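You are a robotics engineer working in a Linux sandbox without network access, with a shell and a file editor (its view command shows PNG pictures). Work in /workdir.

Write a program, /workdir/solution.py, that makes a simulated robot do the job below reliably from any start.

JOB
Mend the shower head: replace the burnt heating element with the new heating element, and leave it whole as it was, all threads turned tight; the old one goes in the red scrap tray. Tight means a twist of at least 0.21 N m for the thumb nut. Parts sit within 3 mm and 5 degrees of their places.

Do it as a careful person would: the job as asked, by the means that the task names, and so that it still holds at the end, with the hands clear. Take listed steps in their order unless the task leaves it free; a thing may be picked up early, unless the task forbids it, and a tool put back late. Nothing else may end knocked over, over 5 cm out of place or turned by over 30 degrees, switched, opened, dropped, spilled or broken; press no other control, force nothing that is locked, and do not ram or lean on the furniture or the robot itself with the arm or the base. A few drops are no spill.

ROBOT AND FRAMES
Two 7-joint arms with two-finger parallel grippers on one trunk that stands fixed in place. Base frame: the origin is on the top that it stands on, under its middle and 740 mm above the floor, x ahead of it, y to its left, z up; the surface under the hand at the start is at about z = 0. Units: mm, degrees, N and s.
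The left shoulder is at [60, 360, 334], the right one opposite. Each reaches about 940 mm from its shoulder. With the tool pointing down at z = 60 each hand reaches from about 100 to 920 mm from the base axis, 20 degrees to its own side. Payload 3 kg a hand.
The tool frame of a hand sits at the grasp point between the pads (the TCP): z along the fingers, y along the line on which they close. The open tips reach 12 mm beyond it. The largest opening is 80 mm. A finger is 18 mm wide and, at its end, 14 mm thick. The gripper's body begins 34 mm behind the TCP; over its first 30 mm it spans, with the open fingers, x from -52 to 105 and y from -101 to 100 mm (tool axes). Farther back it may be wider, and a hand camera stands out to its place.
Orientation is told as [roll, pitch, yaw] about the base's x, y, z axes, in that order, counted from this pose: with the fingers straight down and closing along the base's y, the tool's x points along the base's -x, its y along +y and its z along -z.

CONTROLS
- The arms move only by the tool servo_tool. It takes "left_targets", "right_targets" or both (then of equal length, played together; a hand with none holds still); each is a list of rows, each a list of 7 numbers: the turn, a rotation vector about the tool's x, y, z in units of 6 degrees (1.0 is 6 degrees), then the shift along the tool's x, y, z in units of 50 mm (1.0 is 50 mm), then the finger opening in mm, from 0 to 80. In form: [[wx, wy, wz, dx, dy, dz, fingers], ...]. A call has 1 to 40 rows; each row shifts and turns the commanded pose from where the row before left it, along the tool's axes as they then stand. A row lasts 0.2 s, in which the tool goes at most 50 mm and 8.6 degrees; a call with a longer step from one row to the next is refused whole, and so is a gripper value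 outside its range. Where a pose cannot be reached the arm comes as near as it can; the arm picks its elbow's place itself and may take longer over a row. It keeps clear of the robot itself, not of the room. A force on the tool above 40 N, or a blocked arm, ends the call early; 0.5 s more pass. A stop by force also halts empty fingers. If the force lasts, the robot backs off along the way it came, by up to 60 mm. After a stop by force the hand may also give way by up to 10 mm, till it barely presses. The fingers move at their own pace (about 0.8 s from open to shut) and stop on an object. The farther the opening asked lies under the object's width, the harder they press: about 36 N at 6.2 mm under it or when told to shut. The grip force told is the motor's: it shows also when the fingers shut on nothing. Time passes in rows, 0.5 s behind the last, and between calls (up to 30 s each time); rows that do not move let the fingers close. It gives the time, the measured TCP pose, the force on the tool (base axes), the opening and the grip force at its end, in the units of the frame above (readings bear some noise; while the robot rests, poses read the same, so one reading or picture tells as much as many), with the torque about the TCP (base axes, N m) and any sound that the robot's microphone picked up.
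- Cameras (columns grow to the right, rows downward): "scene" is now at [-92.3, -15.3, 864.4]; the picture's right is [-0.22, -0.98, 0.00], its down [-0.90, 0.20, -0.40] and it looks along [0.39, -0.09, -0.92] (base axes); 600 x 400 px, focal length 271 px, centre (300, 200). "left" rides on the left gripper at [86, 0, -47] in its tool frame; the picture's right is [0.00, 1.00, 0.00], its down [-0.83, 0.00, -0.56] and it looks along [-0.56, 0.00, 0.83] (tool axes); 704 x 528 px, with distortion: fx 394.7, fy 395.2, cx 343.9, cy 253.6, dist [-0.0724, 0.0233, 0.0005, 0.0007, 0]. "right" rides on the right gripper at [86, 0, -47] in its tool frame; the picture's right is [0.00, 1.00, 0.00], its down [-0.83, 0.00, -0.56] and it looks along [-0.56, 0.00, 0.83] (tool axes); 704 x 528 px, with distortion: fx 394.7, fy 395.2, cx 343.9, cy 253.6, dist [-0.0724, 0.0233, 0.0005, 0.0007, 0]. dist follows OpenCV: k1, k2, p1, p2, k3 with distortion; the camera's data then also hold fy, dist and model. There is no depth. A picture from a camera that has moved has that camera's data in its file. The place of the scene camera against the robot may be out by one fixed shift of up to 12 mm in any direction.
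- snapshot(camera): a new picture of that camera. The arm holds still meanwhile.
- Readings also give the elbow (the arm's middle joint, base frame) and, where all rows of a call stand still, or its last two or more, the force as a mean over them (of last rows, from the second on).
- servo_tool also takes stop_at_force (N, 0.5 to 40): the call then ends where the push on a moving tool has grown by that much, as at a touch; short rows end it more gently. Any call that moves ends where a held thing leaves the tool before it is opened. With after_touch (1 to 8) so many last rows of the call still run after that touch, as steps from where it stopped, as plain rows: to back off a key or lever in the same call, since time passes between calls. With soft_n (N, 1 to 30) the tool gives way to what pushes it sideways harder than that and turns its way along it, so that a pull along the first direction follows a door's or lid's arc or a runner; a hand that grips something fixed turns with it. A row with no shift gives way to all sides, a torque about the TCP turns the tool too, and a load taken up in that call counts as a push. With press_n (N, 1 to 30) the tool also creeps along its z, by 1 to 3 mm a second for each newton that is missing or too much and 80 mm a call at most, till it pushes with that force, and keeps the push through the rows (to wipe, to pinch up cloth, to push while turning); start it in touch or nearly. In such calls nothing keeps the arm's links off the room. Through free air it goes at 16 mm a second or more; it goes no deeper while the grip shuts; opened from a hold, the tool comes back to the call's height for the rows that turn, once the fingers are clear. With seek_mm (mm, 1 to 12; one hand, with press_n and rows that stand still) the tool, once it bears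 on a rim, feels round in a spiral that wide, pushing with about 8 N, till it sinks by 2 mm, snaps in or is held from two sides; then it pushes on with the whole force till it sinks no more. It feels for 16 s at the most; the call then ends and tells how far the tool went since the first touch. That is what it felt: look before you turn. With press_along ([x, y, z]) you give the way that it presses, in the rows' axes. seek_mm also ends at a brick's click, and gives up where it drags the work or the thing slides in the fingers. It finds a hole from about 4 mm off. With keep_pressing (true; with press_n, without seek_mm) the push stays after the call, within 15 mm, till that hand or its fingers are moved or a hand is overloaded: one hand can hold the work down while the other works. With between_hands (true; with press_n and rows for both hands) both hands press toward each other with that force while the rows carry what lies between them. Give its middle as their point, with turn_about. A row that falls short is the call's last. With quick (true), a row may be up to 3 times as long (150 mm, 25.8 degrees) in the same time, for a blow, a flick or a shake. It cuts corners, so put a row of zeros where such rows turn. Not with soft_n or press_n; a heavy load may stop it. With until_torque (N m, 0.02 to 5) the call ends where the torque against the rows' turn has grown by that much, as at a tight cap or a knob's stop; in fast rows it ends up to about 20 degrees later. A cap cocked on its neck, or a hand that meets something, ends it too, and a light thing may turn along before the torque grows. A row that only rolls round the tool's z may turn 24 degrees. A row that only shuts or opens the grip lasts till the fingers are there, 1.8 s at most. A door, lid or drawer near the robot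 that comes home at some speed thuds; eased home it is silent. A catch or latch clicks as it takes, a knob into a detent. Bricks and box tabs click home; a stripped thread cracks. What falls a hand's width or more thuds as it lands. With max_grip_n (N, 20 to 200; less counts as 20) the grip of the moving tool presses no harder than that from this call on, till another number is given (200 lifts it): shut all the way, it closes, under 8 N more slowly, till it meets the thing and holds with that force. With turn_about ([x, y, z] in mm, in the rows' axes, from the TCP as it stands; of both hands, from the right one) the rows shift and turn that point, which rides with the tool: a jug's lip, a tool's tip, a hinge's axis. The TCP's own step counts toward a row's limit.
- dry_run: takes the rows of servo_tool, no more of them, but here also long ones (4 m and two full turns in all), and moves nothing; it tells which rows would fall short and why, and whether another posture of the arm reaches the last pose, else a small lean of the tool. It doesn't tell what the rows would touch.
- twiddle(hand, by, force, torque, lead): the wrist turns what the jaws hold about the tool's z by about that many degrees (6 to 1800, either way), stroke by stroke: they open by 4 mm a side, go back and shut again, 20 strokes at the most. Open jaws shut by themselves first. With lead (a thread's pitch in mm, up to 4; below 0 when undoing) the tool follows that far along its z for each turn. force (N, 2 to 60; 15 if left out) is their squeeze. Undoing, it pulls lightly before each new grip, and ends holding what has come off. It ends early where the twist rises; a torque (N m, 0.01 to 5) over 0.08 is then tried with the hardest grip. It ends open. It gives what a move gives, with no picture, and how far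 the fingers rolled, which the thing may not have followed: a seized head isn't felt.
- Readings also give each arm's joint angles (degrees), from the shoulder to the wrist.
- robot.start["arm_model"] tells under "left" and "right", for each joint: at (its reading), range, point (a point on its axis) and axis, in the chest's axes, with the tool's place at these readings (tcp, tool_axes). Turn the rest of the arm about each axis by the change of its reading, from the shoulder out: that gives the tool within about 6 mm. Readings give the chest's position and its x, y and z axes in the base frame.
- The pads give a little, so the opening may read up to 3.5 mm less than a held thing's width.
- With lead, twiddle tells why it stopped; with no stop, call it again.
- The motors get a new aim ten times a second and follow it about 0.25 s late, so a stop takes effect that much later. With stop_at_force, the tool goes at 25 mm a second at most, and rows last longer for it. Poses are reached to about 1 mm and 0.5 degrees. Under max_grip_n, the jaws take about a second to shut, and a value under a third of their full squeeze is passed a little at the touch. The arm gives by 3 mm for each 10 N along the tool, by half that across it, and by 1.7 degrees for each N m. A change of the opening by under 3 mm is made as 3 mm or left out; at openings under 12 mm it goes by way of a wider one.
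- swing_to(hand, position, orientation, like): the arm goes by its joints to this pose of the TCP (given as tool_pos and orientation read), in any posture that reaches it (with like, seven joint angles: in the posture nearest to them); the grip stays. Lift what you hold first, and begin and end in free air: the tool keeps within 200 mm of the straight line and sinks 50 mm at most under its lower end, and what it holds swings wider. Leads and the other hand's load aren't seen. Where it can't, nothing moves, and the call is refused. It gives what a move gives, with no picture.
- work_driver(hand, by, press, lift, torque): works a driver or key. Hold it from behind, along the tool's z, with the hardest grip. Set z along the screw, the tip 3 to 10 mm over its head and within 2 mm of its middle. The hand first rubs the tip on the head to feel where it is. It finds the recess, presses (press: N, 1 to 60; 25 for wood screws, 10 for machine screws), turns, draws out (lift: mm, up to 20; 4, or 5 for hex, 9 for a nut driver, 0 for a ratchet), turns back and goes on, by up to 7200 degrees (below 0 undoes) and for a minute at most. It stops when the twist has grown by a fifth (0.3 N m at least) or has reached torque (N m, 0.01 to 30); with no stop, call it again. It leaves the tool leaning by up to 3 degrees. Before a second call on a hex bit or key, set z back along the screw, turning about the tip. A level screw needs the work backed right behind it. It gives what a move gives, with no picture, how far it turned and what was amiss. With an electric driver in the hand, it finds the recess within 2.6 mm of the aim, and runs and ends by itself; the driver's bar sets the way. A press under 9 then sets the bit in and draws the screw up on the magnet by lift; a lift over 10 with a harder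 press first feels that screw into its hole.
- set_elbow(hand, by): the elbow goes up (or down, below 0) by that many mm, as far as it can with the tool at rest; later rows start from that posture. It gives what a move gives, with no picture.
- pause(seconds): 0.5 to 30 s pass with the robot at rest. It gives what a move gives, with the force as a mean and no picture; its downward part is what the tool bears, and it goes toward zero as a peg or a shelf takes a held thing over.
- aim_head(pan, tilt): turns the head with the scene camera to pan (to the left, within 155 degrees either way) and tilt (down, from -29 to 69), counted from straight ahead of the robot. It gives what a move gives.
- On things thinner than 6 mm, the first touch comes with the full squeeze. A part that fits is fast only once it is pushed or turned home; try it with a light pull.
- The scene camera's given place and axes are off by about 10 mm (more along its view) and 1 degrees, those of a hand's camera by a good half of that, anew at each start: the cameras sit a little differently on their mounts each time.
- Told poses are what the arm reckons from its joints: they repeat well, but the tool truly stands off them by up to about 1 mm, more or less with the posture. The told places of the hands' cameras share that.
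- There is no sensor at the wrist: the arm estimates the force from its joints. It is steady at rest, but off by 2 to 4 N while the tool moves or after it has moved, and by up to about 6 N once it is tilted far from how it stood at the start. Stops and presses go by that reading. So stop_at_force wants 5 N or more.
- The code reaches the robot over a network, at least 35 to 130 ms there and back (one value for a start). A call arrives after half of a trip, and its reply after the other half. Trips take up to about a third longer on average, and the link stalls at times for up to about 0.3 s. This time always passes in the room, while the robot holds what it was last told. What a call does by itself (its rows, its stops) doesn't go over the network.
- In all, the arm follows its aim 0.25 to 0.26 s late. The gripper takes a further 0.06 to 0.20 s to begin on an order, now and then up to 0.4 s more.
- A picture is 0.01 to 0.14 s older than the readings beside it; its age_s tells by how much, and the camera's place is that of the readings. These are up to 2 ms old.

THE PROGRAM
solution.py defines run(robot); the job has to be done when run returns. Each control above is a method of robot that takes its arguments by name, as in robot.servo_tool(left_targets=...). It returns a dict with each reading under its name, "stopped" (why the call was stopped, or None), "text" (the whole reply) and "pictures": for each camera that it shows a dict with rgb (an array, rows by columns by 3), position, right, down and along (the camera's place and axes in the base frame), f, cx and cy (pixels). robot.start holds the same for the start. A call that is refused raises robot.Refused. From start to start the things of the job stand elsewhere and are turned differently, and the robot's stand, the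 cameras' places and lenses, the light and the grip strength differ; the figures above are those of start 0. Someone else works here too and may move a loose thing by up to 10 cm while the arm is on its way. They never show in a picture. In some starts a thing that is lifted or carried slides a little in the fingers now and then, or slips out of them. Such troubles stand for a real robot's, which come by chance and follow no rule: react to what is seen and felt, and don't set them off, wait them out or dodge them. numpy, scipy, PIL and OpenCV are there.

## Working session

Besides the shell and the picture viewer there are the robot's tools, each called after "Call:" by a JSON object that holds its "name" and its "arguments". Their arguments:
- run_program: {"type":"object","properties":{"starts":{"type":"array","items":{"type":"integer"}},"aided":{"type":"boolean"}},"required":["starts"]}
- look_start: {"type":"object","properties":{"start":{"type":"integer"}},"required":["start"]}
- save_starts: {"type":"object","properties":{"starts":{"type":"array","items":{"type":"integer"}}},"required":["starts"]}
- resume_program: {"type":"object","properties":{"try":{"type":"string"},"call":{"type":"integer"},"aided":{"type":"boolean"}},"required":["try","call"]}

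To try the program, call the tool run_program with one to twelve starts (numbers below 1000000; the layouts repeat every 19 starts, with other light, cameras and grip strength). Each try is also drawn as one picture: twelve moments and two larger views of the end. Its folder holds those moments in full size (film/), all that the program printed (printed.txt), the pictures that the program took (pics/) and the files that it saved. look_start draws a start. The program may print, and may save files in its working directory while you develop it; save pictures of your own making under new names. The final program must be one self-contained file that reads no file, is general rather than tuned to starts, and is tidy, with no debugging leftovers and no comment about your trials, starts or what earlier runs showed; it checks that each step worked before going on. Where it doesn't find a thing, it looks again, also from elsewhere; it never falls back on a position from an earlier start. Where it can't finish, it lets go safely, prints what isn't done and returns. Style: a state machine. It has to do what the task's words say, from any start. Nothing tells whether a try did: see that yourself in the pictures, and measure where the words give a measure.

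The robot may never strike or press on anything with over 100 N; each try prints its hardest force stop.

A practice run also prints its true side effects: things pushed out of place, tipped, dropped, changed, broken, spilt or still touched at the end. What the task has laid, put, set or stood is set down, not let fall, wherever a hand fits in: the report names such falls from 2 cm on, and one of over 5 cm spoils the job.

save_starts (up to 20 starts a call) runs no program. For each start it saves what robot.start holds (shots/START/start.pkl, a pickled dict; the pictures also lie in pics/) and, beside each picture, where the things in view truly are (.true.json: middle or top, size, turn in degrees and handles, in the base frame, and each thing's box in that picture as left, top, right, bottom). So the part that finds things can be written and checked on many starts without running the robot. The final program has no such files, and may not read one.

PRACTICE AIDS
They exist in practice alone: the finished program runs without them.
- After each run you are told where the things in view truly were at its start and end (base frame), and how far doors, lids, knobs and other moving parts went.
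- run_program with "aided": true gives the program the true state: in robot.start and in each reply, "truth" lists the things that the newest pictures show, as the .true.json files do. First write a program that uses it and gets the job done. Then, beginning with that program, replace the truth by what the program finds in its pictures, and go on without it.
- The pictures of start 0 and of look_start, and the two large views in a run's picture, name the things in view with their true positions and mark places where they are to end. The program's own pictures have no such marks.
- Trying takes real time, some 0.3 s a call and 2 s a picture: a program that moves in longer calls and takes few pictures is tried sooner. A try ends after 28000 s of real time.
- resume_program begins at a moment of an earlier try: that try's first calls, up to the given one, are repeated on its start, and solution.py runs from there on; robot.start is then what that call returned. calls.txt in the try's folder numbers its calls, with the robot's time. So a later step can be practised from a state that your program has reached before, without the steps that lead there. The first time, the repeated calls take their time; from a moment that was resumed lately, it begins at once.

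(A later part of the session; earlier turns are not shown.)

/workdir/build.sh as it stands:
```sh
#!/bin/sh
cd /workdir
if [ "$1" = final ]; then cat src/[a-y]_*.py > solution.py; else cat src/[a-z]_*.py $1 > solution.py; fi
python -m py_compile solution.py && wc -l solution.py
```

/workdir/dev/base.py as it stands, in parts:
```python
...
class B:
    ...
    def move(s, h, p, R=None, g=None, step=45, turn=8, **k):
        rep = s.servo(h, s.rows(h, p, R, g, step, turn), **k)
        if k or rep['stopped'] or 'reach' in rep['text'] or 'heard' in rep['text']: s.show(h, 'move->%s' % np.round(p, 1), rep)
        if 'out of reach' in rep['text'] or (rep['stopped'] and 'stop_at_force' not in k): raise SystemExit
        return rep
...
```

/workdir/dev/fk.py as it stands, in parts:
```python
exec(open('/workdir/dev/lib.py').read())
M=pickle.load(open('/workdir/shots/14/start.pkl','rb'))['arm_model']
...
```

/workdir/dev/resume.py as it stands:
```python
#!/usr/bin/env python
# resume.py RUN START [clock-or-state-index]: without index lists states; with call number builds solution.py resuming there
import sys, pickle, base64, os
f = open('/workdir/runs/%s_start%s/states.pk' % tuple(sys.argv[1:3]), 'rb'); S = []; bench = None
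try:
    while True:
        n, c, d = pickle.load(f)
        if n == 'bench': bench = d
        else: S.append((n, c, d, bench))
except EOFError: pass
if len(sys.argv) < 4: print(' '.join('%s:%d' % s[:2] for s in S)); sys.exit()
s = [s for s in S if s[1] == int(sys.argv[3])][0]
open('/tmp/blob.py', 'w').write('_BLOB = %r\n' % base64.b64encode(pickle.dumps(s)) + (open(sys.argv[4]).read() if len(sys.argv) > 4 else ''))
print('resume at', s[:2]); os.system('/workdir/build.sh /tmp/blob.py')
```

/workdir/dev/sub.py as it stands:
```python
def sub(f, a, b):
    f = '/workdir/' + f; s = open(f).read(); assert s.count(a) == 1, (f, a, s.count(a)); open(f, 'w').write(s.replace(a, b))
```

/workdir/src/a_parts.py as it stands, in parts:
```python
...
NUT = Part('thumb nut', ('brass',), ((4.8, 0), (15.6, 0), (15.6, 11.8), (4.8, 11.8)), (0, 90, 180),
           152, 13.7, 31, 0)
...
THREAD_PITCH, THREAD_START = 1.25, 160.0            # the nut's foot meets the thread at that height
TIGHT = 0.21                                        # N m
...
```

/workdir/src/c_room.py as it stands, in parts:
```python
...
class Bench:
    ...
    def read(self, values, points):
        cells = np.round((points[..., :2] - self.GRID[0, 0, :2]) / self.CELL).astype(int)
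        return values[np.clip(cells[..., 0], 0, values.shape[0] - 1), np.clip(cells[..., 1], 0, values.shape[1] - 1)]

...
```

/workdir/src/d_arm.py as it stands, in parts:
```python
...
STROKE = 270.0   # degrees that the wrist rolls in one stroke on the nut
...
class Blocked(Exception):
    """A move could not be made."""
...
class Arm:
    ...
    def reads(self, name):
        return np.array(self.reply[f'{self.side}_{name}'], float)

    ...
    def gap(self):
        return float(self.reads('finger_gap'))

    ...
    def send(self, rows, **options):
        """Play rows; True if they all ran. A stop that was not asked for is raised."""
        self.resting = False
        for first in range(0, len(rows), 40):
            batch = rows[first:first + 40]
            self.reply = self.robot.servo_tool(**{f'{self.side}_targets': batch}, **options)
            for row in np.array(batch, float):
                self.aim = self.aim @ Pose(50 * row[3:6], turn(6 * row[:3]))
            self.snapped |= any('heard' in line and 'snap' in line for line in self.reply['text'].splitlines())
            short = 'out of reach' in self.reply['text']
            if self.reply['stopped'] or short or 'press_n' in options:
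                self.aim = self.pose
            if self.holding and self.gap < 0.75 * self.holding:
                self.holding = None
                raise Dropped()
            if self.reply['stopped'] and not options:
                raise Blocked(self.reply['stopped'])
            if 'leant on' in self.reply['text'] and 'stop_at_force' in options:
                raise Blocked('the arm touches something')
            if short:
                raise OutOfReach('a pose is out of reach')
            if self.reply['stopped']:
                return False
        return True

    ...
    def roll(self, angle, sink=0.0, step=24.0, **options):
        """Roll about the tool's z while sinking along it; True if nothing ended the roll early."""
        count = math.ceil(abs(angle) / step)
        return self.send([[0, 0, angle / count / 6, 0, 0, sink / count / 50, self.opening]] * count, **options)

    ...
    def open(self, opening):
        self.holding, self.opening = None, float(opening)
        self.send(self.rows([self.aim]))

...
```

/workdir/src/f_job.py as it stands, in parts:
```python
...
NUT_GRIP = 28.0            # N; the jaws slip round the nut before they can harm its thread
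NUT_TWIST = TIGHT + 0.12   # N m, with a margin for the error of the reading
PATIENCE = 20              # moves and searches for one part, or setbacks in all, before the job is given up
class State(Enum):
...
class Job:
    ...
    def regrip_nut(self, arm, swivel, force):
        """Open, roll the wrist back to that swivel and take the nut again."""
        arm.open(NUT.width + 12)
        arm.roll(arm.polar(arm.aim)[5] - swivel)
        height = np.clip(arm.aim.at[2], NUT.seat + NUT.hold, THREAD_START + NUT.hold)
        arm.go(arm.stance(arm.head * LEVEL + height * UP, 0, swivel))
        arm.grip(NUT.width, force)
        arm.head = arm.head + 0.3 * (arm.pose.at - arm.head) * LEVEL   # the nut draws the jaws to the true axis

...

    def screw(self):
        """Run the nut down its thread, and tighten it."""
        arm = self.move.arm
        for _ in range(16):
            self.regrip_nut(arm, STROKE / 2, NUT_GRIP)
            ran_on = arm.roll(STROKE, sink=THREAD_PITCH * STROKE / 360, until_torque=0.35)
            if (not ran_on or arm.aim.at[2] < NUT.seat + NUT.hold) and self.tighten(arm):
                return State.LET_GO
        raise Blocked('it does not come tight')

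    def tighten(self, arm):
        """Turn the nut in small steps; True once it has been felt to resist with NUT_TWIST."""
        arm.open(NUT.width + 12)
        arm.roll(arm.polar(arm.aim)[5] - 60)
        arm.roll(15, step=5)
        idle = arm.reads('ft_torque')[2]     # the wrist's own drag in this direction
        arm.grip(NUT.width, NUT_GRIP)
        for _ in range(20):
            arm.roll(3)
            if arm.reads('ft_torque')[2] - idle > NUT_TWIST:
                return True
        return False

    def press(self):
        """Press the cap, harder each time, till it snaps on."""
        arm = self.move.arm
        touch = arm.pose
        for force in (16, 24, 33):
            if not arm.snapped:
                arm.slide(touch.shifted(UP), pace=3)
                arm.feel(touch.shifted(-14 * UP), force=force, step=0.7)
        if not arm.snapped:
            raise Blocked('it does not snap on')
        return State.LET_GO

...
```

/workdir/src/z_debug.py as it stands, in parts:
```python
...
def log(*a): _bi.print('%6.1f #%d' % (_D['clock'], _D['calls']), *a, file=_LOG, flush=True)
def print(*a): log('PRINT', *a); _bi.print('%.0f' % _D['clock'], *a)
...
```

Call:
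{"name": "run_program", "arguments": {"starts": [76,77,78,79,80,81,82,83,84,85,86,87], "aided": true}}

```text
start 76: the program ran to its end; ended at 758 s after 410 calls; force stops 0; side effects: none; picture: runs/068_start76/film.png
truly, at the start (base frame, mm): heating element middle [227.0, 206.0, 21.0], turned -1.0 degrees; spray head middle [270.0, 40.0, 120.0], turned -90.0 degrees; thumb nut middle [270.0, 40.0, 158.0], turned -90.0 degrees; end cap middle [270.0, 40.0, 175.0], turned -90.0 degrees; scrap top [320.0, -260.0, 4.0], turned -90.0 degrees; washer tin middle [640.0, 500.0, 159.0], turned -90.0 degrees; putty tin middle [640.0, -480.0, 146.0], turned -90.0 degrees; shower leaflet middle [619.0, 53.0, 133.0], turned -91.0 degrees
truly, at the end (base frame, mm): spray head middle [271.0, 40.0, 120.0], turned -89.0 degrees; thumb nut middle [270.0, 40.0, 158.0], turned 114.0 degrees; end cap middle [270.0, 40.0, 175.0], turned -90.0 degrees; burnt heating element middle [307.0, -252.0, 25.0], turned -124.0 degrees; scrap top [320.0, -260.0, 4.0], turned -90.0 degrees
758 The shower head is mended, and the burnt element lies in the scrap tray.

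start 77: the program ran to its end; ended at 816 s after 441 calls; force stops 0; side effects: none; picture: runs/068_start77/film.png
truly, at the start (base frame, mm): heating element middle [209.0, 197.0, 21.0], turned 29.0 degrees; spray head middle [270.0, 90.0, 120.0], turned -90.0 degrees; thumb nut middle [270.0, 90.0, 158.0], turned -90.0 degrees; end cap middle [270.0, 90.0, 175.0], turned -90.0 degrees; scrap top [320.0, -210.0, 4.0], turned -90.0 degrees; shower leaflet middle [610.0, 81.0, 133.0], turned -100.0 degrees; washer tin middle [640.0, 550.0, 159.0], turned -90.0 degrees
truly, at the end (base frame, mm): filter screen middle [270.0, 90.0, 126.0], turned -88.0 degrees; spray head middle [270.0, 90.0, 120.0], turned -92.0 degrees; thumb nut middle [270.0, 90.0, 158.0], turned -18.0 degrees; end cap middle [270.0, 90.0, 175.0], turned -83.0 degrees; burnt heating element middle [310.0, -202.0, 25.0], turned -103.0 degrees; scrap top [320.0, -210.0, 4.0], turned -90.0 degrees
816 The shower head is mended, and the burnt element lies in the scrap tray.

start 78: the program ran to its end; ended at 967 s after 518 calls; force stops 0; side effects: none; picture: runs/068_start78/film.png
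truly, at the start (base frame, mm): heating element middle [328.0, 359.0, 21.0], turned -144.0 degrees; spray head middle [220.0, 40.0, 120.0], turned -90.0 degrees; thumb nut middle [220.0, 40.0, 158.0], turned -90.0 degrees; end cap middle [220.0, 40.0, 175.0], turned -90.0 degrees; scrap top [270.0, -260.0, 4.0], turned -90.0 degrees; washer tin middle [590.0, 500.0, 159.0], turned -90.0 degrees; grease tin middle [590.0, 630.0, 139.0], turned -90.0 degrees; shower leaflet middle [501.0, 31.0, 133.0], turned -88.0 degrees
truly, at the end (base frame, mm): filter screen middle [220.0, 40.0, 126.0], turned -76.0 degrees; spray head middle [220.0, 40.0, 120.0], turned -99.0 degrees; thumb nut middle [220.0, 40.0, 158.0], turned 3.0 degrees; end cap middle [220.0, 40.0, 175.0], turned -90.0 degrees; burnt heating element middle [267.0, -257.0, 25.0], turned -176.0 degrees; scrap top [270.0, -260.0, 4.0], turned -90.0 degrees
380 burnt heating element: it slipped out of the fingers
509 heating chamber with its seal ring: the ring has shifted
966 The shower head is mended, and the burnt element lies in the scrap tray.

start 79: the program ran to its end; ended at 906 s after 471 calls; force stops 0; side effects: none; picture: runs/068_start79/film.png
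truly, at the start (base frame, mm): heating element middle [384.0, 307.0, 21.0], turned 61.0 degrees; spray head middle [220.0, 40.0, 120.0], turned -90.0 degrees; thumb nut middle [220.0, 40.0, 158.0], turned -90.0 degrees; end cap middle [220.0, 40.0, 175.0], turned -90.0 degrees; scrap top [270.0, -260.0, 4.0], turned -90.0 degrees; putty tin middle [590.0, -480.0, 146.0], turned -90.0 degrees; washer tin middle [590.0, 500.0, 159.0], turned -90.0 degrees; shower leaflet middle [517.0, 11.0, 133.0], turned -84.0 degrees
truly, at the end (base frame, mm): spray head middle [221.0, 40.0, 120.0], turned -87.0 degrees; thumb nut middle [220.0, 40.0, 160.0], turned -155.0 degrees; end cap middle [220.0, 40.0, 175.0], turned -101.0 degrees; burnt heating element middle [267.0, -260.0, 25.0], turned -104.0 degrees; scrap top [270.0, -260.0, 4.0], turned -90.0 degrees
480 heating chamber with its seal ring: the ring has shifted
906 The shower head is mended, and the burnt element lies in the scrap tray.

start 80: the program ran to its end; ended at 763 s after 439 calls; force stops 0; side effects: none; picture: runs/068_start80/film.png
truly, at the start (base frame, mm): heating element middle [170.0, 170.0, 21.0], turned 4.0 degrees; spray head middle [270.0, 40.0, 120.0], turned -90.0 degrees; thumb nut middle [270.0, 40.0, 158.0], turned -90.0 degrees; end cap middle [270.0, 40.0, 175.0], turned -90.0 degrees; scrap top [320.0, -260.0, 4.0], turned -90.0 degrees; putty tin middle [640.0, -480.0, 146.0], turned -90.0 degrees; washer tin middle [640.0, 500.0, 159.0], turned -90.0 degrees; shower leaflet middle [596.0, 24.0, 133.0], turned -79.0 degrees
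truly, at the end (base frame, mm): spray head middle [269.0, 40.0, 120.0], turned -90.0 degrees; thumb nut middle [270.0, 40.0, 158.0], turned 102.0 degrees; end cap middle [270.0, 40.0, 175.0], turned -83.0 degrees; burnt heating element middle [313.0, -258.0, 25.0], turned -123.0 degrees; scrap top [320.0, -260.0, 4.0], turned -90.0 degrees
763 The shower head is mended, and the burnt element lies in the scrap tray.

start 81: the program ran to its end; ended at 1100 s after 625 calls; force stops 1, the hardest at 40 N; side effects: none; picture: runs/068_start81/film.png
truly, at the start (base frame, mm): heating element middle [302.0, 185.0, 21.0], turned -169.0 degrees; spray head middle [220.0, 40.0, 120.0], turned -90.0 degrees; thumb nut middle [220.0, 40.0, 158.0], turned -90.0 degrees; end cap middle [220.0, 40.0, 175.0], turned -90.0 degrees; scrap top [270.0, -260.0, 4.0], turned -90.0 degrees; washer tin middle [590.0, 500.0, 159.0], turned -90.0 degrees; putty tin middle [590.0, -480.0, 146.0], turned -90.0 degrees; shower leaflet middle [537.0, 51.0, 133.0], turned -92.0 degrees; grease tin middle [590.0, 630.0, 139.0], turned -90.0 degrees
truly, at the end (base frame, mm): spray head middle [220.0, 41.0, 120.0], turned -90.0 degrees; thumb nut middle [220.0, 40.0, 158.0], turned 55.0 degrees; end cap middle [220.0, 40.0, 175.0], turned -99.0 degrees; burnt heating element middle [265.0, -260.0, 25.0], turned -29.0 degrees; scrap top [270.0, -260.0, 4.0], turned -90.0 degrees
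740 thumb nut: stopped in row 1 (right hand): the force on the tool passed its limit at 40 N (the readings are from after the stop); the commanded pose is now the measured one
1100 The shower head is mended, and the burnt element lies in the scrap tray.

start 82: the program ran to its end; ended at 779 s after 402 calls; force stops 0; side effects: none; picture: runs/068_start82/film.png
truly, at the start (base frame, mm): heating element middle [250.0, -211.0, 21.0], turned -38.0 degrees; spray head middle [270.0, -110.0, 120.0], turned -90.0 degrees; thumb nut middle [270.0, -110.0, 158.0], turned -90.0 degrees; end cap middle [270.0, -110.0, 175.0], turned -90.0 degrees; scrap top [320.0, -410.0, 4.0], turned -90.0 degrees; shower leaflet middle [585.0, -109.0, 133.0], turned -83.0 degrees; red scrap tray middle [320.0, -410.0, 14.0], turned -90.0 degrees; putty tin middle [640.0, -630.0, 146.0], turned -90.0 degrees
truly, at the end (base frame, mm): spray head middle [270.0, -109.0, 120.0], turned -89.0 degrees; thumb nut middle [270.0, -110.0, 158.0], turned 39.0 degrees; end cap middle [270.0, -110.0, 175.0], turned -86.0 degrees; burnt heating element middle [308.0, -405.0, 25.0], turned -150.0 degrees; scrap top [320.0, -410.0, 4.0], turned -90.0 degrees
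779 The shower head is mended, and the burnt element lies in the scrap tray.

start 83: the program ran to its end; ended at 848 s after 457 calls; force stops 0; side effects: none; picture: runs/068_start83/film.png
truly, at the start (base frame, mm): heating element middle [84.0, 168.0, 21.0], turned 29.0 degrees; spray head middle [270.0, 90.0, 120.0], turned -90.0 degrees; thumb nut middle [270.0, 90.0, 158.0], turned -90.0 degrees; end cap middle [270.0, 90.0, 175.0], turned -90.0 degrees; scrap top [320.0, -210.0, 4.0], turned -90.0 degrees; shower leaflet middle [543.0, 102.0, 133.0], turned -97.0 degrees; washer tin middle [640.0, 550.0, 159.0], turned -90.0 degrees
truly, at the end (base frame, mm): filter screen middle [270.0, 91.0, 126.0], turned -84.0 degrees; spray head middle [270.0, 91.0, 120.0], turned -93.0 degrees; thumb nut middle [270.0, 90.0, 158.0], turned -26.0 degrees; end cap middle [270.0, 90.0, 175.0], turned -90.0 degrees; burnt heating element middle [316.0, -210.0, 25.0], turned -155.0 degrees; scrap top [320.0, -210.0, 4.0], turned -90.0 degrees
848 The shower head is mended, and the burnt element lies in the scrap tray.

start 84: the program ran to its end; ended at 819 s after 445 calls; force stops 0; side effects: none; picture: runs/068_start84/film.png
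truly, at the start (base frame, mm): heating element middle [428.0, 202.0, 21.0], turned 119.0 degrees; spray head middle [270.0, -60.0, 120.0], turned -90.0 degrees; thumb nut middle [270.0, -60.0, 158.0], turned -90.0 degrees; end cap middle [270.0, -60.0, 175.0], turned -90.0 degrees; scrap top [320.0, -360.0, 4.0], turned -90.0 degrees; putty tin middle [640.0, -580.0, 146.0], turned -90.0 degrees; washer tin middle [640.0, 400.0, 159.0], turned -90.0 degrees; shower leaflet middle [573.0, -92.0, 133.0], turned -91.0 degrees
truly, at the end (base frame, mm): spray head middle [271.0, -60.0, 120.0], turned -92.0 degrees; thumb nut middle [270.0, -60.0, 158.0], turned -105.0 degrees; end cap middle [270.0, -60.0, 175.0], turned -108.0 degrees; burnt heating element middle [314.0, -355.0, 25.0], turned -149.0 degrees; scrap top [320.0, -360.0, 4.0], turned -90.0 degrees
599 thumb nut: the fingers shut to 0 mm
819 The shower head is mended, and the burnt element lies in the scrap tray.

start 85: the program ran to its end; ended at 785 s after 388 calls; force stops 0; side effects: none; picture: runs/068_start85/film.png
truly, at the start (base frame, mm): heating element middle [319.0, 299.0, 21.0], turned 25.0 degrees; spray head middle [220.0, 40.0, 120.0], turned -90.0 degrees; thumb nut middle [220.0, 40.0, 158.0], turned -90.0 degrees; end cap middle [220.0, 40.0, 175.0], turned -90.0 degrees; scrap top [270.0, -260.0, 4.0], turned -90.0 degrees; washer tin middle [590.0, 500.0, 159.0], turned -90.0 degrees; putty tin middle [590.0, -480.0, 146.0], turned -90.0 degrees; shower leaflet middle [529.0, 11.0, 133.0], turned -92.0 degrees
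truly, at the end (base frame, mm): filter screen middle [220.0, 41.0, 126.0], turned -86.0 degrees; spray head middle [220.0, 41.0, 120.0], turned -89.0 degrees; thumb nut middle [220.0, 40.0, 158.0], turned 39.0 degrees; end cap middle [220.0, 40.0, 175.0], turned -90.0 degrees; burnt heating element middle [265.0, -258.0, 25.0], turned -99.0 degrees; scrap top [270.0, -260.0, 4.0], turned -90.0 degrees
785 The shower head is mended, and the burnt element lies in the scrap tray.

start 86: the program ran to its end; ended at 765 s after 408 calls; force stops 0; side effects: none; picture: runs/068_start86/film.png
truly, at the start (base frame, mm): heating element middle [333.0, 197.0, 21.0], turned -104.0 degrees; spray head middle [270.0, 40.0, 120.0], turned -90.0 degrees; thumb nut middle [270.0, 40.0, 158.0], turned -90.0 degrees; end cap middle [270.0, 40.0, 175.0], turned -90.0 degrees; scrap top [320.0, -260.0, 4.0], turned -90.0 degrees; shower leaflet middle [608.0, 37.0, 133.0], turned -84.0 degrees; putty tin middle [640.0, -480.0, 146.0], turned -90.0 degrees; washer tin middle [640.0, 500.0, 159.0], turned -90.0 degrees
truly, at the end (base frame, mm): spray head middle [270.0, 39.0, 120.0], turned -98.0 degrees; thumb nut middle [270.0, 40.0, 158.0], turned 105.0 degrees; end cap middle [270.0, 40.0, 175.0], turned -90.0 degrees; burnt heating element middle [317.0, -261.0, 25.0], turned -127.0 degrees; scrap top [320.0, -260.0, 4.0], turned -90.0 degrees
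765 The shower head is mended, and the burnt element lies in the scrap tray.

start 87: the program ran to its end; ended at 850 s after 532 calls; force stops 0; side effects: none; picture: runs/068_start87/film.png
truly, at the start (base frame, mm): heating element middle [84.0, 156.0, 21.0], turned -111.0 degrees; spray head middle [220.0, 140.0, 120.0], turned -90.0 degrees; thumb nut middle [220.0, 140.0, 158.0], turned -90.0 degrees; end cap middle [220.0, 140.0, 175.0], turned -90.0 degrees; scrap top [270.0, -160.0, 4.0], turned -90.0 degrees; washer tin middle [590.0, 600.0, 159.0], turned -90.0 degrees; shower leaflet middle [501.0, 130.0, 133.0], turned -97.0 degrees; grease tin middle [590.0, 730.0, 139.0], turned -90.0 degrees
truly, at the end (base frame, mm): filter screen middle [220.0, 140.0, 126.0], turned -84.0 degrees; spray head middle [221.0, 140.0, 120.0], turned -85.0 degrees; thumb nut middle [220.0, 140.0, 158.0], turned 7.0 degrees; end cap middle [220.0, 140.0, 175.0], turned 1.0 degrees; burnt heating element middle [262.0, -158.0, 25.0], turned -69.0 degrees; scrap top [270.0, -160.0, 4.0], turned -90.0 degrees; putty tin middle [590.0, -380.0, 146.0], turned -90.0 degrees
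83 new heating element: a pose is out of reach
850 The shower head is mended, and the burnt element lies in the scrap tray.
```

```bash
cd /workdir; python dev/audit.py 068
```

```text
068_start76 62/0 (off 1.3) 62/0 ring109/0 118/0 88/0 Tz0.64 152/0 snap 166/0
068_start77 62/0 (off 0.8) 62/0 ring109/0 118/0 88/0 Tz0.61 152/0 snap 166/0
068_start78 62/0 (off 2.7) 0/0 ring47/0 62/0 109/0 118/0 88/0 Tz0.35 152/0 snap 166/0 
       burnt heating element: it slipped out of the fingers 380.4  [CARRY] at [219.9, 40.2, 166.6] ->  [220.0, 40.0, 83.0] foot 62.0 tilt 0 
       heating chamber with its seal ring: the ring has shifted 509.0  [CHECK_RING] at [220.2, 41.0, 227.8] ->  [187.0, 222.0, 24.0] foot 0.0 tilt 0
068_start79 62/0 (off 3.8) 0/0 ring47/0 62/0 109/0 118/0 88/0 Tz0.23 154/0 snap 166/0 
       heating chamber with its seal ring: the ring has shifted 480.3  [CHECK_RING] at [221.2, 39.1, 226.7] ->  [310.0, -101.0, 24.0] foot 0.0 tilt 0
068_start80 62/0 (off 1.2) 62/0 ring109/0 118/0 88/0 Tz0.63 152/0 snap 166/0
068_start81 62/0 (off 0.5) 62/0 ring109/0 118/0 88/0 Tz0.45 152/0 snap 166/0 
       thumb nut: stopped in row 1 (right hand): the force on the  739.9  [SCREW] at [220.2, 40.0, 164.4] ->  [220.0, 40.0, 158.0] foot 152.0 tilt 0
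068_start82 62/0 (off 1.2) 62/0 ring109/0 118/0 88/0 Tz0.53 152/0 snap 166/0
068_start83 62/0 (off 0.3) 62/0 ring109/0 118/0 88/0 Tz0.30 152/0 snap 166/0
068_start84 62/0 (off 1.0) 62/0 ring109/0 118/0 88/0 Tz0.46 152/0 snap 166/0 
       thumb nut: the fingers shut to 0 mm 599.0  [GRASP] at [269.8, -240.8, 13.9] ->  [260.0, -178.0, 6.0] foot 0.0 tilt 0
068_start85 62/0 (off 0.6) 62/0 ring109/0 118/0 88/0 Tz0.36 152/0 snap 166/0
068_start86 62/0 (off 0.7) 62/0 ring109/0 118/0 88/0 Tz0.47 152/0 snap 166/0
068_start87 62/0 (off 1.0) 62/0 ring109/0 118/0 88/0 Tz0.70 152/0 snap 166/0 
       new heating element: a pose is out of reach  82.8  [CARRY] at [93.9, 108.6, 104.1] ->  [290.0, -281.0, 21.0] foot 0.0 tilt 0
```

```bash
cd /workdir; awk '/FIT thumb nut/{f=1} f&&/LOOK_ROUND/{exit} f' runs/068_start79/log.txt | sed -e 's/stop_at_force/saf/; s/the commanded pose is now the measured one//; s/  */ /g; s/, /,/g' | cut -c1-190
```

```text
 778.9 #399 FIT thumb nut
 780.3 #400 r 4 p [220.2,39.3,198.7] o [0.1,0.1,68.0] F [-0.9,-0.5,0.2] Tz -0.13 gap 29.1 
 784.0 #401 r 17 {'saf': 6.0} p [219.7,39.2,171.7] o [0.1,0.1,68.1] F [-0.8,-0.5,1.7] Tz 0.08 gap 29.1 
 784.0 #401 SCREW thumb nut
 785.0 #402 r 1 p [220.7,39.2,171.8] o [0.1,0.1,68.0] F [-0.4,-0.6,1.2] Tz 0.14 gap 43.2 
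 786.8 #403 r 6 p [221.0,39.2,171.4] o [0.1,0.0,-156.5] F [0.1,-0.2,1.0] Tz 0.03 gap 43.2 
 787.5 #404 r 1 p [221.0,39.3,171.6] o [0.1,0.0,-157.0] F [0.2,-0.1,1.1] Tz 0.08 gap 43.2 
 788.9 #405 r 1 {'max_grip_n': 28.0} p [220.7,40.3,171.6] o [0.0,0.1,-156.9] F [0.4,3.3,0.9] Tz -0.07 gap 29.1 
 793.6 #406 r 12 {'until_torque': 0.35} p [219.9,40.5,170.8] o [0.0,0.1,-67.2] F [-3.3,3.4,0.2] Tz 0.06 gap 29.4 
 795.0 #407 r 1 p [220.0,40.5,170.8] o [-0.1,0.1,-67.4] F [-0.5,-0.3,0.2] Tz 0.12 gap 43.2 
 798.1 #408 r 12 p [220.5,39.1,170.6] o [-0.1,0.3,-156.5] F [-1.1,-1.4,0.3] Tz -0.08 gap 43.2 
 798.9 #409 r 1 p [220.3,40.2,170.6] o [-0.1,0.3,-156.8] F [-0.7,-1.1,0.1] Tz 0.13 gap 43.2 
 800.3 #410 r 1 {'max_grip_n': 28.0} p [220.3,40.1,170.5] o [-0.1,0.3,-156.8] F [-0.6,-1.4,0.3] Tz 0.12 gap 29.4 
 803.3 #411 r 12 {'until_torque': 0.35} p [219.7,40.2,169.8] o [-0.1,-0.1,-67.3] F [-4.0,-0.5,1.2] Tz 0.04 gap 29.4 
 804.3 #412 r 1 p [219.9,40.1,169.5] o [0.0,-0.1,-66.8] F [0.2,-0.3,-0.1] Tz -0.06 gap 43.4 
 807.3 #413 r 12 p [221.0,40.3,169.1] o [0.0,0.2,-156.3] F [-0.7,-1.3,-0.2] Tz -0.1 gap 43.4 
 808.1 #414 r 1 p [221.0,40.3,169.2] o [0.0,0.2,-156.8] F [-0.5,-1.5,-0.4] Tz -0.04 gap 43.4 
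 809.5 #415 r 1 {'max_grip_n': 28.0} p [221.0,40.4,169.2] o [0.0,0.2,-156.8] F [-0.5,-1.3,-0.4] Tz -0.03 gap 29.4 
 812.5 #416 r 12 {'until_torque': 0.35} p [219.9,40.6,168.2] o [-0.1,0.4,-67.3] F [-3.0,2.1,1.8] Tz 0.14 gap 29.4 
 813.9 #417 r 1 p [219.9,40.6,168.2] o [-0.1,0.4,-67.6] F [0.1,-1.0,0.1] Tz 0.18 gap 43.4 
 816.9 #418 r 12 p [220.5,39.9,167.8] o [0.0,-0.2,-156.7] F [-0.5,-0.9,0.8] Tz -0.15 gap 43.4 
 817.7 #419 r 1 p [220.4,39.8,167.8] o [0.0,-0.2,-156.8] F [-0.3,-0.6,0.8] Tz -0.08 gap 43.4 
 819.1 #420 r 1 {'max_grip_n': 28.0} p [220.3,40.0,168.3] o [0.0,-0.2,-156.8] F [-0.2,-0.2,1.0] Tz -0.05 gap 29.4 
 822.1 #421 r 12 {'until_torque': 0.35} p [220.0,40.1,167.4] o [-0.1,0.0,-67.0] F [-1.6,-2.1,3.1] Tz -0.01 gap 29.4 
 823.5 #422 r 1 p [220.1,40.1,167.3] o [-0.2,0.0,-67.1] F [0.4,-1.2,-0.2] Tz -0.02 gap 43.4 
 826.5 #423 r 12 p [220.4,39.8,167.0] o [0.0,-0.1,-156.6] F [-0.2,-1.0,0.3] Tz 0.02 gap 43.4 
 827.3 #424 r 1 p [220.4,39.9,167.2] o [0.0,-0.1,-156.9] F [-0.1,-1.5,0.3] Tz 0.0 gap 43.4 
 828.7 #425 r 1 {'max_grip_n': 28.0} p [220.3,40.0,167.2] o [0.1,-0.1,-156.9] F [-0.1,-1.3,0.5] Tz -0.04 gap 29.4 
 832.2 #426 r 12 {'until_torque': 0.35} p [219.9,40.2,166.0] o [-0.1,0.1,-66.8] F [-4.6,-1.6,1.4] Tz 0.08 gap 29.4 
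 833.4 #427 r 1 p [219.9,40.2,166.0] o [-0.1,0.1,-66.8] F [-0.7,-0.7,-0.2] Tz 0.06 gap 43.4 
 836.4 #428 r 12 p [220.4,40.0,166.1] o [0.2,0.0,-156.4] F [-1.4,0.2,0.4] Tz 0.09 gap 43.4 
 837.2 #429 r 1 p [220.5,39.9,166.3] o [0.2,0.0,-156.9] F [-1.4,0.2,0.4] Tz 0.09 gap 43.4 
 838.6 #430 r 1 {'max_grip_n': 28.0} p [220.4,40.1,166.3] o [0.1,0.0,-156.9] F [-1.3,0.5,0.6] Tz 0.12 gap 29.4 
 841.8 #431 r 12 {'until_torque': 0.35} p [219.9,40.4,165.1] o [0.0,0.1,-67.1] F [-7.8,-3.2,5.6] Tz -0.1 gap 29.4 
 843.6 #432 r 1 p [219.9,40.4,165.0] o [0.0,0.1,-67.3] F [-1.1,-0.7,1.2] Tz -0.05 gap 43.4 
 846.0 #433 r 9 p [220.3,40.2,164.4] o [0.2,0.0,128.5] F [-0.6,-0.5,0.5] Tz -0.07 gap 43.4 
 847.2 #434 r 3 p [220.2,40.2,164.4] o [0.2,0.0,113.1] F [-0.9,-1.3,0.7] Tz -0.11 gap 43.4 
 848.6 #435 r 1 {'max_grip_n': 28.0} p [219.9,40.0,164.2] o [0.2,0.0,113.2] F [-3.1,-4.8,4.0] Tz -0.13 gap 29.4 
 849.4 #436 r 1 p [219.9,40.0,164.2] o [0.1,0.1,110.6] F [-2.3,-1.3,0.5] Tz 0.03 gap 29.4 
 850.2 #437 r 1 p [220.0,40.0,164.2] o [0.2,0.1,107.3] F [-1.7,0.9,0.1] Tz -0.08 gap 29.4 
 851.0 #438 r 1 p [220.0,40.0,164.2] o [0.2,0.1,104.3] F [-5.1,-0.5,0.2] Tz 0.14 gap 29.4 
 851.8 #439 r 1 p [220.0,40.0,164.2] o [0.2,0.1,101.2] F [-4.8,-2.7,0.6] Tz 0.04 gap 29.4 
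 852.6 #440 r 1 p [220.0,40.0,164.2] o [0.1,0.0,98.2] F [-2.0,0.4,0.8] Tz -0.14 gap 29.4 
 853.4 #441 r 1 p [220.0,40.0,164.2] o [0.1,0.0,95.0] F [0.4,3.0,-0.4] Tz 0.05 gap 29.4 
 854.2 #442 r 1 p [220.0,40.0,164.2] o [0.1,0.0,92.3] F [-0.9,0.9,1.0] Tz 0.23 gap 29.4 
 854.2 #442 LET_GO thumb nut
 855.2 #443 r 1 p [220.2,40.0,164.8] o [0.0,0.0,92.3] F [-0.1,-1.4,0.8] Tz 0.1 gap 48.4 
 857.1 #444 r 6 p [220.2,40.0,239.5] o [0.0,0.0,92.3] F [-0.6,-1.4,1.4] Tz 0.07 gap 48.4 
 857.1 #445 snap my046_right_let_go_thumb-nut
 857.1 #445 best thumb nut [221.1 40.1 157.9] lean 0 0.98 | [221.1 38.7 160.9] lean 0 0.81 TRUE [220.0,40.0,160.0] foot 154.0 tilt 0
```

```bash
cd /workdir; dev/lg 068 81 690 790 180 | head -60; echo; dev/lg 068 87 55 110 200 | head -40
```

```text
 691.8 #348 r 9 p [220.0,39.8,164.6] o [0.2,0.1,128.7] F [-0.1,1.5,-0.3] Tz 0.02 gap 43.4 
 693.0 #349 r 3 p [219.9,39.8,164.7] o [0.1,0.1,113.1] F [1.4,1.8,1.6] Tz 0.12 gap 43.4 
 694.4 #350 r 1 {'max_grip_n': 28.0} p [220.2,39.9,164.7] o [0.1,0.1,113.1] F [1.8,1.5,1.2] Tz 0.1 gap 29.4 
 695.1 #351 r 1 p [220.2,39.9,164.7] o [0.1,0.1,110.4] F [-0.1,1.6,0.8] Tz 0.12 gap 29.3 
 695.9 #352 r 1 p [220.2,39.8,164.7] o [0.1,0.1,107.2] F [0.4,2.2,0.8] Tz 0.05 gap 29.3 
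 696.7 #353 r 1 p [220.2,39.8,164.7] o [0.1,0.1,104.1] F [0.6,2.2,1.2] Tz 0.04 gap 29.3 
 697.5 #354 r 1 p [220.2,39.8,164.7] o [0.1,0.1,101.1] F [0.5,1.9,1.7] Tz -0.02 gap 29.3 
 698.2 #355 r 1 p [220.2,39.8,164.7] o [0.1,0.1,98.3] F [0.8,1.3,2.2] Tz -0.02 gap 29.3 
 699.0 #356 r 1 p [220.1,39.8,164.6] o [0.1,0.1,95.1] F [1.1,1.0,1.1] Tz 0.02 gap 29.3 
 699.8 #357 r 1 p [220.1,39.8,164.6] o [0.1,0.1,92.4] F [1.6,0.6,1.2] Tz 0.05 gap 29.3 
 700.5 #358 r 1 p [220.1,39.8,164.6] o [0.1,0.1,89.2] F [1.1,0.1,1.6] Tz 0.02 gap 29.3 
 701.3 #359 r 1 p [220.1,39.8,164.6] o [0.1,0.1,86.5] F [-1.1,-0.8,3.7] Tz 0.09 gap 29.3 
 702.1 #360 r 1 p [220.1,39.8,164.6] o [0.0,0.1,83.4] F [0.6,2.8,0.7] Tz 0.09 gap 29.3 
 702.8 #361 r 1 p [220.0,39.8,164.6] o [0.0,0.1,80.3] F [1.5,2.2,1.4] Tz 0.02 gap 29.3 
 703.6 #362 r 1 p [220.0,39.9,164.6] o [0.0,0.0,77.0] F [1.9,2.0,1.0] Tz 0.04 gap 29.3 
 704.4 #363 r 1 p [220.0,39.9,164.6] o [0.0,0.0,74.4] F [1.0,1.2,1.6] Tz 0.04 gap 29.3 
 705.1 #364 r 1 p [220.0,39.9,164.5] o [0.0,0.0,71.2] F [0.8,1.3,1.7] Tz 0.02 gap 29.3 
 705.9 #365 r 1 p [220.0,39.9,164.5] o [0.0,0.0,68.4] F [-0.2,0.1,1.8] Tz 0.04 gap 29.3 
 706.7 #366 r 1 p [220.0,39.9,164.5] o [0.0,0.0,65.4] F [1.2,2.2,1.8] Tz 0.04 gap 29.3 
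 707.4 #367 r 1 p [220.0,39.9,164.5] o [0.0,0.0,62.4] F [0.9,-0.1,3.1] Tz -0.03 gap 29.3 
 708.2 #368 r 1 p [219.9,39.9,164.5] o [0.0,0.0,59.3] F [0.5,-0.4,4.4] Tz 0.04 gap 29.3 
 709.0 #369 r 1 p [219.9,39.9,164.5] o [0.0,0.0,56.3] F [3.1,3.3,1.0] Tz -0.01 gap 29.3 
 709.8 #370 r 1 p [219.9,39.9,164.5] o [0.0,0.0,53.2] F [2.8,1.7,1.2] Tz -0.09 gap 29.3 
 710.7 #371 r 1 p [220.0,39.7,165.6] o [0.0,0.0,53.2] F [2.1,0.6,0.5] Tz -0.08 gap 43.3 
 712.7 #372 r 7 p [220.2,39.3,165.0] o [0.1,-0.1,-156.4] F [0.5,0.8,0.3] Tz -0.01 gap 43.3 
 713.5 #373 r 1 p [220.2,39.8,165.0] o [0.1,-0.1,-156.7] F [0.4,0.6,0.7] Tz 0.0 gap 43.3 
 714.9 #374 r 1 {'max_grip_n': 28.0} p [220.2,40.0,165.1] o [0.1,0.0,-156.7] F [0.2,0.9,0.8] Tz -0.02 gap 31.3 
 718.2 #375 r 12 {'until_torque': 0.35} p [220.2,40.1,163.8] o [0.0,0.1,-67.0] F [-0.9,1.6,2.2] Tz 0.08 gap 31.1 
 719.2 #376 r 1 p [220.2,40.0,163.8] o [0.0,0.1,-66.9] F [-0.6,1.2,1.8] Tz 0.12 gap 43.0 
 721.6 #377 r 9 p [220.0,39.8,164.1] o [0.0,-0.1,128.6] F [1.2,-0.7,-1.0] Tz -0.01 gap 43.0 
 722.8 #378 r 3 p [219.8,39.8,164.2] o [0.0,-0.1,113.1] F [0.9,1.4,0.3] Tz 0.0 gap 43.0 
 724.2 #379 r 1 {'max_grip_n': 28.0} p [220.3,39.9,164.3] o [0.0,-0.1,113.1] F [0.8,0.2,2.9] Tz -0.03 gap 31.0 
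 724.9 #380 r 1 p [220.3,39.9,164.3] o [0.0,-0.1,110.3] F [-0.6,-0.2,2.0] Tz 0.0 gap 31.0 
 725.7 #381 r 1 p [220.3,39.9,164.3] o [0.0,-0.1,107.0] F [-0.3,0.0,3.0] Tz 0.01 gap 31.0 
 726.5 #382 r 1 p [220.3,39.9,164.3] o [0.0,-0.1,104.3] F [1.2,0.9,1.3] Tz 0.06 gap 30.8 
 727.2 #383 r 1 p [220.2,39.9,164.3] o [0.0,-0.2,101.1] F [0.8,2.8,0.8] Tz 0.03 gap 30.8 
 728.0 #384 r 1 p [220.2,39.9,164.3] o [0.0,-0.1,98.3] F [-0.6,2.6,1.6] Tz 0.07 gap 30.7 
 728.8 #385 r 1 p [220.2,39.9,164.3] o [0.0,-0.2,95.3] F [0.0,2.9,1.3] Tz 0.05 gap 30.5 
 730.3 #386 r 1 p [220.2,39.9,164.3] o [0.0,-0.2,92.1] F [0.3,3.7,0.1] Tz 0.04 gap 29.3 
 731.0 #387 r 1 p [220.2,39.9,164.3] o [0.0,-0.1,89.3] F [2.5,3.7,0.2] Tz 0.03 gap 29.3 
 731.8 #388 r 1 p [220.2,40.0,164.3] o [0.0,-0.1,86.1] F [-0.1,1.1,1.9] Tz 0.03 gap 29.3 
 732.6 #389 r 1 p [220.2,40.0,164.2] o [0.0,-0.2,83.1] F [-0.7,0.0,1.9] Tz 0.05 gap 29.3 
 733.4 #390 r 1 p [220.2,40.0,164.2] o [0.0,-0.2,80.1] F [-1.6,1.5,1.4] Tz 0.03 gap 29.3 
 734.3 #391 r 1 p [220.2,40.0,164.2] o [0.0,-0.2,77.4] F [-1.1,1.5,-0.6] Tz 0.08 gap 29.3 
 735.1 #392 r 1 p [220.2,40.0,164.2] o [0.0,-0.2,74.2] F [-1.5,-0.5,1.9] Tz 0.1 gap 29.3 
 735.8 #393 r 1 p [220.2,40.0,164.2] o [0.0,-0.2,71.3] F [-2.4,-0.6,1.0] Tz 0.05 gap 29.3 
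 736.6 #394 r 1 p [220.2,40.0,164.1] o [0.0,0.0,68.1] F [0.0,0.5,1.0] Tz 0.01 gap 29.3 
 737.4 #395 r 1 p [220.2,40.0,164.1] o [0.0,0.0,65.1] F [-0.1,0.9,1.9] Tz 0.05 gap 29.3 
 738.1 #396 r 1 p [220.2,40.0,164.1] o [0.0,0.0,62.3] F [-0.3,0.5,0.6] Tz 0.09 gap 29.3 
 738.9 #397 r 1 p [220.2,40.0,164.1] o [0.0,0.0,59.2] F [-0.3,0.2,1.1] Tz 0.0 gap 29.3 
 739.9 #398 r 1 p [220.2,40.0,164.4] o [0.1,-0.1,57.0] F [0.8,-3.0,3.8] Tz -0.04 gap 29.4 stopped in row 1 (right hand): the force on the tool passed its limit at 40 N (the reading
 739.9 #398 PRINT thumb nut: stopped in row 1 (right hand): the force on the tool passed its limit at 40 N (the readings are from after the stop); 
 739.9 #398 BACK_OFF thumb nut
 740.9 #399 r 40 {'saf': 6.0} p [220.2,40.0,164.4] o [0.2,-0.1,57.0] F [0.7,-0.2,0.7] Tz 0.01 gap 29.3 
 741.9 #400 r 1 p [220.2,40.0,164.3] o [0.1,-0.1,57.0] F [0.7,-1.2,0.9] Tz -0.02 gap 48.2 
 741.9 #400 LOOK_ROUND thumb nut
 743.3 #402 r 4 p [220.0,39.9,225.5] o [0.2,-0.1,57.0] F [0.6,0.7,-0.9] Tz -0.08 gap 48.2 
 747.1 #404 r 16 p [379.9,-359.9,540.9] o [0.0,0.0,0.0] F [0.1,1.4,0.2] Tz 0.0 gap 80.0 
 748.3 #405 swing r [379.7,-360.4,540.0] [0.1,-40.5,0.0,125.0,-0.1,95.5,-0.1] 
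 748.3 #406 CHOOSE 

 57.1 #39 swing r [379.7,-360.1,539.6] [-0.3,-40.6,0.2,125.1,0.0,95.4,-0.4] 
 57.1 #40 best ting element [ 84.5 157. 21. ] lean 0 1.05 | [ 508.5 -260.6 21. ] lean 0 0.57 TRUE [84.0,156.0,21.0] foot 0.0 tilt 0
 57.1 #40 CHOOSE 
 57.1 #41 dry l left hand would fall short: row 11,12,13,14 (row 11: joint 2,4 at its end (1 is at the shoulder); short by 59.0 mm and 0.0 degrees; another posture of the a
 57.1 #42 dry l left hand would fall short: row 11,12 (row 11: joint 2,4 at its end (1 is at the shoulder); short by 59.0 mm and 0.0 degrees; another posture of the arm reach
 57.1 #43 dry r right hand would fall short: row 11,12,13,14,15,16 (row 11: the arm would meet the other arm; short by 77.0 mm and 11.0 degrees; another posture of the arm
 57.1 #44 dry r right hand would fall short: row 11,12,13 (row 11: the arm would meet the other arm; short by 77.0 mm and 11.0 degrees; no clear posture reaches the last pose
 57.1 #45 dry r right hand would fall short: row 11,12,13,15,16,17,18 (row 11: the arm would meet the other arm; short by 72.0 mm and 18.0 degrees; another posture of the
 57.1 #46 dry r right hand would fall short: row 11,12,13 (row 11: the arm would meet the other arm; short by 72.0 mm and 18.0 degrees; another posture of the arm reaches the
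 57.1 #47 dry l left hand would fall short: row 15 (row 15: the arm would meet the robot's body; short by 16.0 mm and 5.0 degrees; another posture of the arm reaches the last p
 57.1 #50 dry r right hand would fall short: row 11,12,13,14,15,16 (row 11: the arm would meet the other arm; short by 80.0 mm and 13.0 degrees; another posture of the arm
 57.1 #51 dry r right hand would fall short: row 11,12,13 (row 11: the arm would meet the other arm; short by 80.0 mm and 13.0 degrees; no clear posture reaches the last pose
 57.1 #52 move element BENCH left [ 84.5 157. 36. ] [ 32. -50.] -> [ 270. -320. 36.] [ 32. 135.] cost 1484 cpu 6.0
 57.1 #52 APPROACH element
 70.6 #53 l 26 p [84.2,157.6,111.3] o [0.0,32.1,-133.1] F [-0.1,-1.6,-0.8] Tz 0.08 gap 51.8 
 70.6 #54 best ting element [ 84.2 156.4 21. ] lean 0 1.09 | [ 80.1 151. 17.5] lean 90 0.55 TRUE [84.0,156.0,21.0] foot 0.0 tilt 0
 70.6 #54 GRASP element
 75.0 #55 l 17 {'saf': 10} p [83.3,156.3,46.2] o [0.0,32.0,-133.1] F [0.3,-2.8,0.4] Tz 0.2 gap 51.8 
 76.8 #56 l 6 {'saf': 10} p [83.4,156.0,35.9] o [0.0,32.0,-133.1] F [-0.2,-1.7,-0.7] Tz 0.23 gap 51.8 
 77.9 #57 l 1 {'max_grip_n': 200} p [83.3,155.9,35.9] o [0.0,32.0,-133.1] F [0.0,-2.1,-1.1] Tz 0.16 gap 32.4 
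 77.9 #57 CARRY element
 79.7 #58 l 6 p [83.1,156.3,48.2] o [0.0,32.0,-133.1] F [-0.1,-1.8,-1.8] Tz 0.11 gap 32.4 
 81.5 #59 l 6 p [83.5,156.0,104.2] o [0.0,32.0,-133.1] F [0.0,-0.9,-2.3] Tz 0.04 gap 32.4 
 82.8 #60 l 27 p [93.9,108.6,104.1] o [0.3,32.1,-114.3] F [0.3,-2.1,-1.0] Tz 0.08 gap 32.4 left hand out of reach,approached as far as the arm can: row 4 (row 4: the arm would meet the robot's body; s
 82.8 #60 PRINT element: a pose is out of reach
 82.8 #60 BACK_OFF element
 82.8 #61 dry l left hand would fall short: row 3,4,5,6,7,8,9 (row 3: the arm would meet the robot's body; short by 66.0 mm and 7.0 degrees; another posture of the arm re
 82.8 #63 CARRY element
 87.6 #64 l 6 p [93.8,108.6,116.4] o [0.2,32.1,-114.4] F [0.5,-3.1,-1.5] Tz 0.04 gap 32.4 
 89.2 #65 l 5 p [94.0,108.3,149.5] o [0.2,32.1,-114.4] F [-0.8,-0.5,-2.1] Tz -0.09 gap 32.4 
 95.5 #66 l 23 p [289.4,-280.5,147.8] o [0.2,31.9,49.9] F [2.4,0.5,-1.3] Tz -0.08 gap 32.4 
 95.5 #66 SET_DOWN element
 101.0 #67 l 25 {'saf': 8} p [289.9,-279.0,50.0] o [0.2,31.9,49.8] F [2.1,0.3,-0.2] Tz 0.08 gap 32.4 
 103.8 #68 l 14 {'saf': 6.0} p [290.2,-280.1,35.8] o [0.2,31.9,49.8] F [2.5,-1.3,-0.3] Tz -0.09 gap 32.4 
 103.8 #68 LET_GO element
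 104.8 #69 l 1 p [289.1,-279.1,36.1] o [0.2,31.9,49.8] F [2.5,-1.5,-1.1] Tz -0.12 gap 52.2 
 106.5 #70 l 6 p [289.9,-279.6,110.8] o [0.2,31.9,49.8] F [3.5,-1.4,-0.5] Tz -0.18 gap 52.2 
 106.5 #71 best ting element [ 289.1 -280.5 21. ] lean 0 1.07 | [ 294.1 -274.8 17.5] lean 90 0.50 TRUE [290.0,-281.0,21.0] foot 0.0 tilt 0
 106.5 #71 LOOK_ROUND element
 108.9 #73 l 5 p [291.1,-279.0,225.2] o [0.2,31.8,49.8] F [2.1,0.5,-0.8] Tz -0.17 gap 52.2 
```

```bash
cd /workdir; cat > /tmp/e.py <<'E'
import sys; sys.path.insert(0,'/workdir/dev')
from sub import sub
s=open('/workdir/src/f_job.py').read()
a=s.index("    def screw(self):"); b=s.index("    def press(self):")
sub('src/f_job.py',s[a:b],'''    def screw(self):
        """Run the nut down its thread, and tighten it."""
        arm, sink = self.move.arm, THREAD_PITCH * STROKE / 360
        for stroke in range(1, 17):
            self.regrip_nut(arm, STROKE / 2, NUT_GRIP)
            ran_on = arm.roll(STROKE, sink=sink, until_torque=0.35)
            if (not ran_on or stroke * sink > THREAD_START - NUT.seat) and self.tighten(arm):
                return State.LET_GO
        raise Blocked('it does not come tight')

    def tighten(self, arm):
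        """Turn the nut in small steps. The twist reading is rough, so the nut counts as tight only if it also
        stands so fast that its lobes force the jaws apart."""
        self.regrip_nut(arm, 45, NUT_GRIP)
        least_gap, most_twist = arm.gap, 0.0
        for _ in range(25):
            arm.roll(3)
            least_gap, most_twist = min(least_gap, arm.gap), max(most_twist, arm.reads('ft_torque')[2])
            if most_twist > NUT_TWIST and arm.gap > least_gap + 1.2:
                return True
        return False

''')
sub('src/f_job.py',"""        height = np.clip(arm.aim.at[2], NUT.seat + NUT.hold, THREAD_START + NUT.hold)
""","""        height = np.clip(arm.aim.at[2] - NUT.hold, NUT.seat + 1.5, THREAD_START) + NUT.hold   # tips off the spray head
""")
sub('src/f_job.py',"NUT_TWIST = TIGHT + 0.12   #","NUT_TWIST = TIGHT + 0.1    #")
E
python /tmp/e.py; python dev/resume.py 068 79 401; grep -n "SCREW thumb" runs/068_start81/log.txt | cut -c1-60
```

```text
1729 solution.py
resume at ('screw', 401)
74: 111.9 #64 UNSCREW thumb nut
391: 630.4 #316 SCREW thumb nut
528: 802.8 #448 UNSCREW thumb nut
607: 936.9 #517 SCREW thumb nut
```

Call:
{"name": "resume_program", "arguments": {"try": "068_start79", "call": 401, "aided": true}}

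```text
start 79: the program ran to its end; ended at 937 s after 84 calls; force stops 0; side effects: none; picture: runs/069_start79/film.png
truly, at the start (base frame, mm): heating element middle [384.0, 307.0, 21.0], turned 61.0 degrees; spray head middle [220.0, 40.0, 120.0], turned -90.0 degrees; thumb nut middle [220.0, 40.0, 158.0], turned -90.0 degrees; end cap middle [220.0, 40.0, 175.0], turned -90.0 degrees; scrap top [270.0, -260.0, 4.0], turned -90.0 degrees; putty tin middle [590.0, -480.0, 146.0], turned -90.0 degrees; washer tin middle [590.0, 500.0, 159.0], turned -90.0 degrees; shower leaflet middle [517.0, 11.0, 133.0], turned -84.0 degrees
truly, at the end (base frame, mm): heating element middle [220.0, 40.0, 83.0], turned -71.0 degrees; spray head middle [221.0, 40.0, 120.0], turned -87.0 degrees; thumb nut middle [220.0, 40.0, 158.0], turned 2.0 degrees; end cap middle [220.0, 40.0, 175.0], turned -101.0 degrees; burnt heating element middle [267.0, -260.0, 25.0], turned -104.0 degrees; scrap top [270.0, -260.0, 4.0], turned -90.0 degrees
937 The shower head is mended, and the burnt element lies in the scrap tray.
```

```bash
cd /workdir; cat > dev/nut.py <<'E'
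import glob,re,sys
for run in sys.argv[1:]:
  for d in sorted(glob.glob('/workdir/runs/%s_start*'%run),key=lambda d:int(d.split('start')[1])):
    L=open(d+'/log.txt').read().split('\n')
    I=[k for k,l in enumerate(L) if ' SCREW ' in l]
    if not I: continue
    i=I[-1]; j=[k for k,l in enumerate(L) if (' LET_GO' in l or 'BACK_OFF' in l) and k>i][0]
    S=[l for l in L[i+1:j] if ' Tz ' in l]; g=[k for k,l in enumerate(S) if 'max_grip_n' in l][-1]
    tz=lambda l: float(l.split(' Tz ')[1].split()[0]); gap=lambda l: float(l.split(' gap ')[1].split()[0])
    strokes=''.join('s' if 'stopped' in l else '.' for l in S if 'until_torque' in l)
    print(d[-11:],strokes,'tightens',sum('max_grip_n' in l for l in S)-len(strokes),'z',S[-1].split(' p [')[1].split(']')[0].split(',')[2],'n',len(S)-g,' '.join('%.2f/%.1f'%(tz(l),gap(l)) for l in S[g:][-7:]))
E
python dev/nut.py 069; python dev/audit.py 069
```

```text
069_start79 ........s tightens 1 z  167.6 n 4 0.39/29.4 0.66/29.6 0.60/30.2 0.48/30.7
069_start79 Tz0.48 snap 166/0
```

```bash
cd /workdir; ./build.sh; ls runs/069_start79/film; python - <<'E'
import cv2,glob
f=sorted(glob.glob('/workdir/runs/069_start79/film.png'))[0]; im=cv2.imread(f); print(im.shape)
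h=im.shape[0]; im=im[int(h*0.55):]; s=1000/im.shape[1]; cv2.imwrite('/workdir/view/a.png',cv2.resize(im,None,fx=s,fy=s,interpolation=cv2.INTER_AREA))
E
```

```text
1728 solution.py
00_0s.png
01_41s.png
02_87s.png
03_116s.png
04_168s.png
05_236s.png
06_325s.png
07_470s.png
08_654s.png
09_780s.png
10_885s.png
11_937s.png
(1000, 1280, 3)
```

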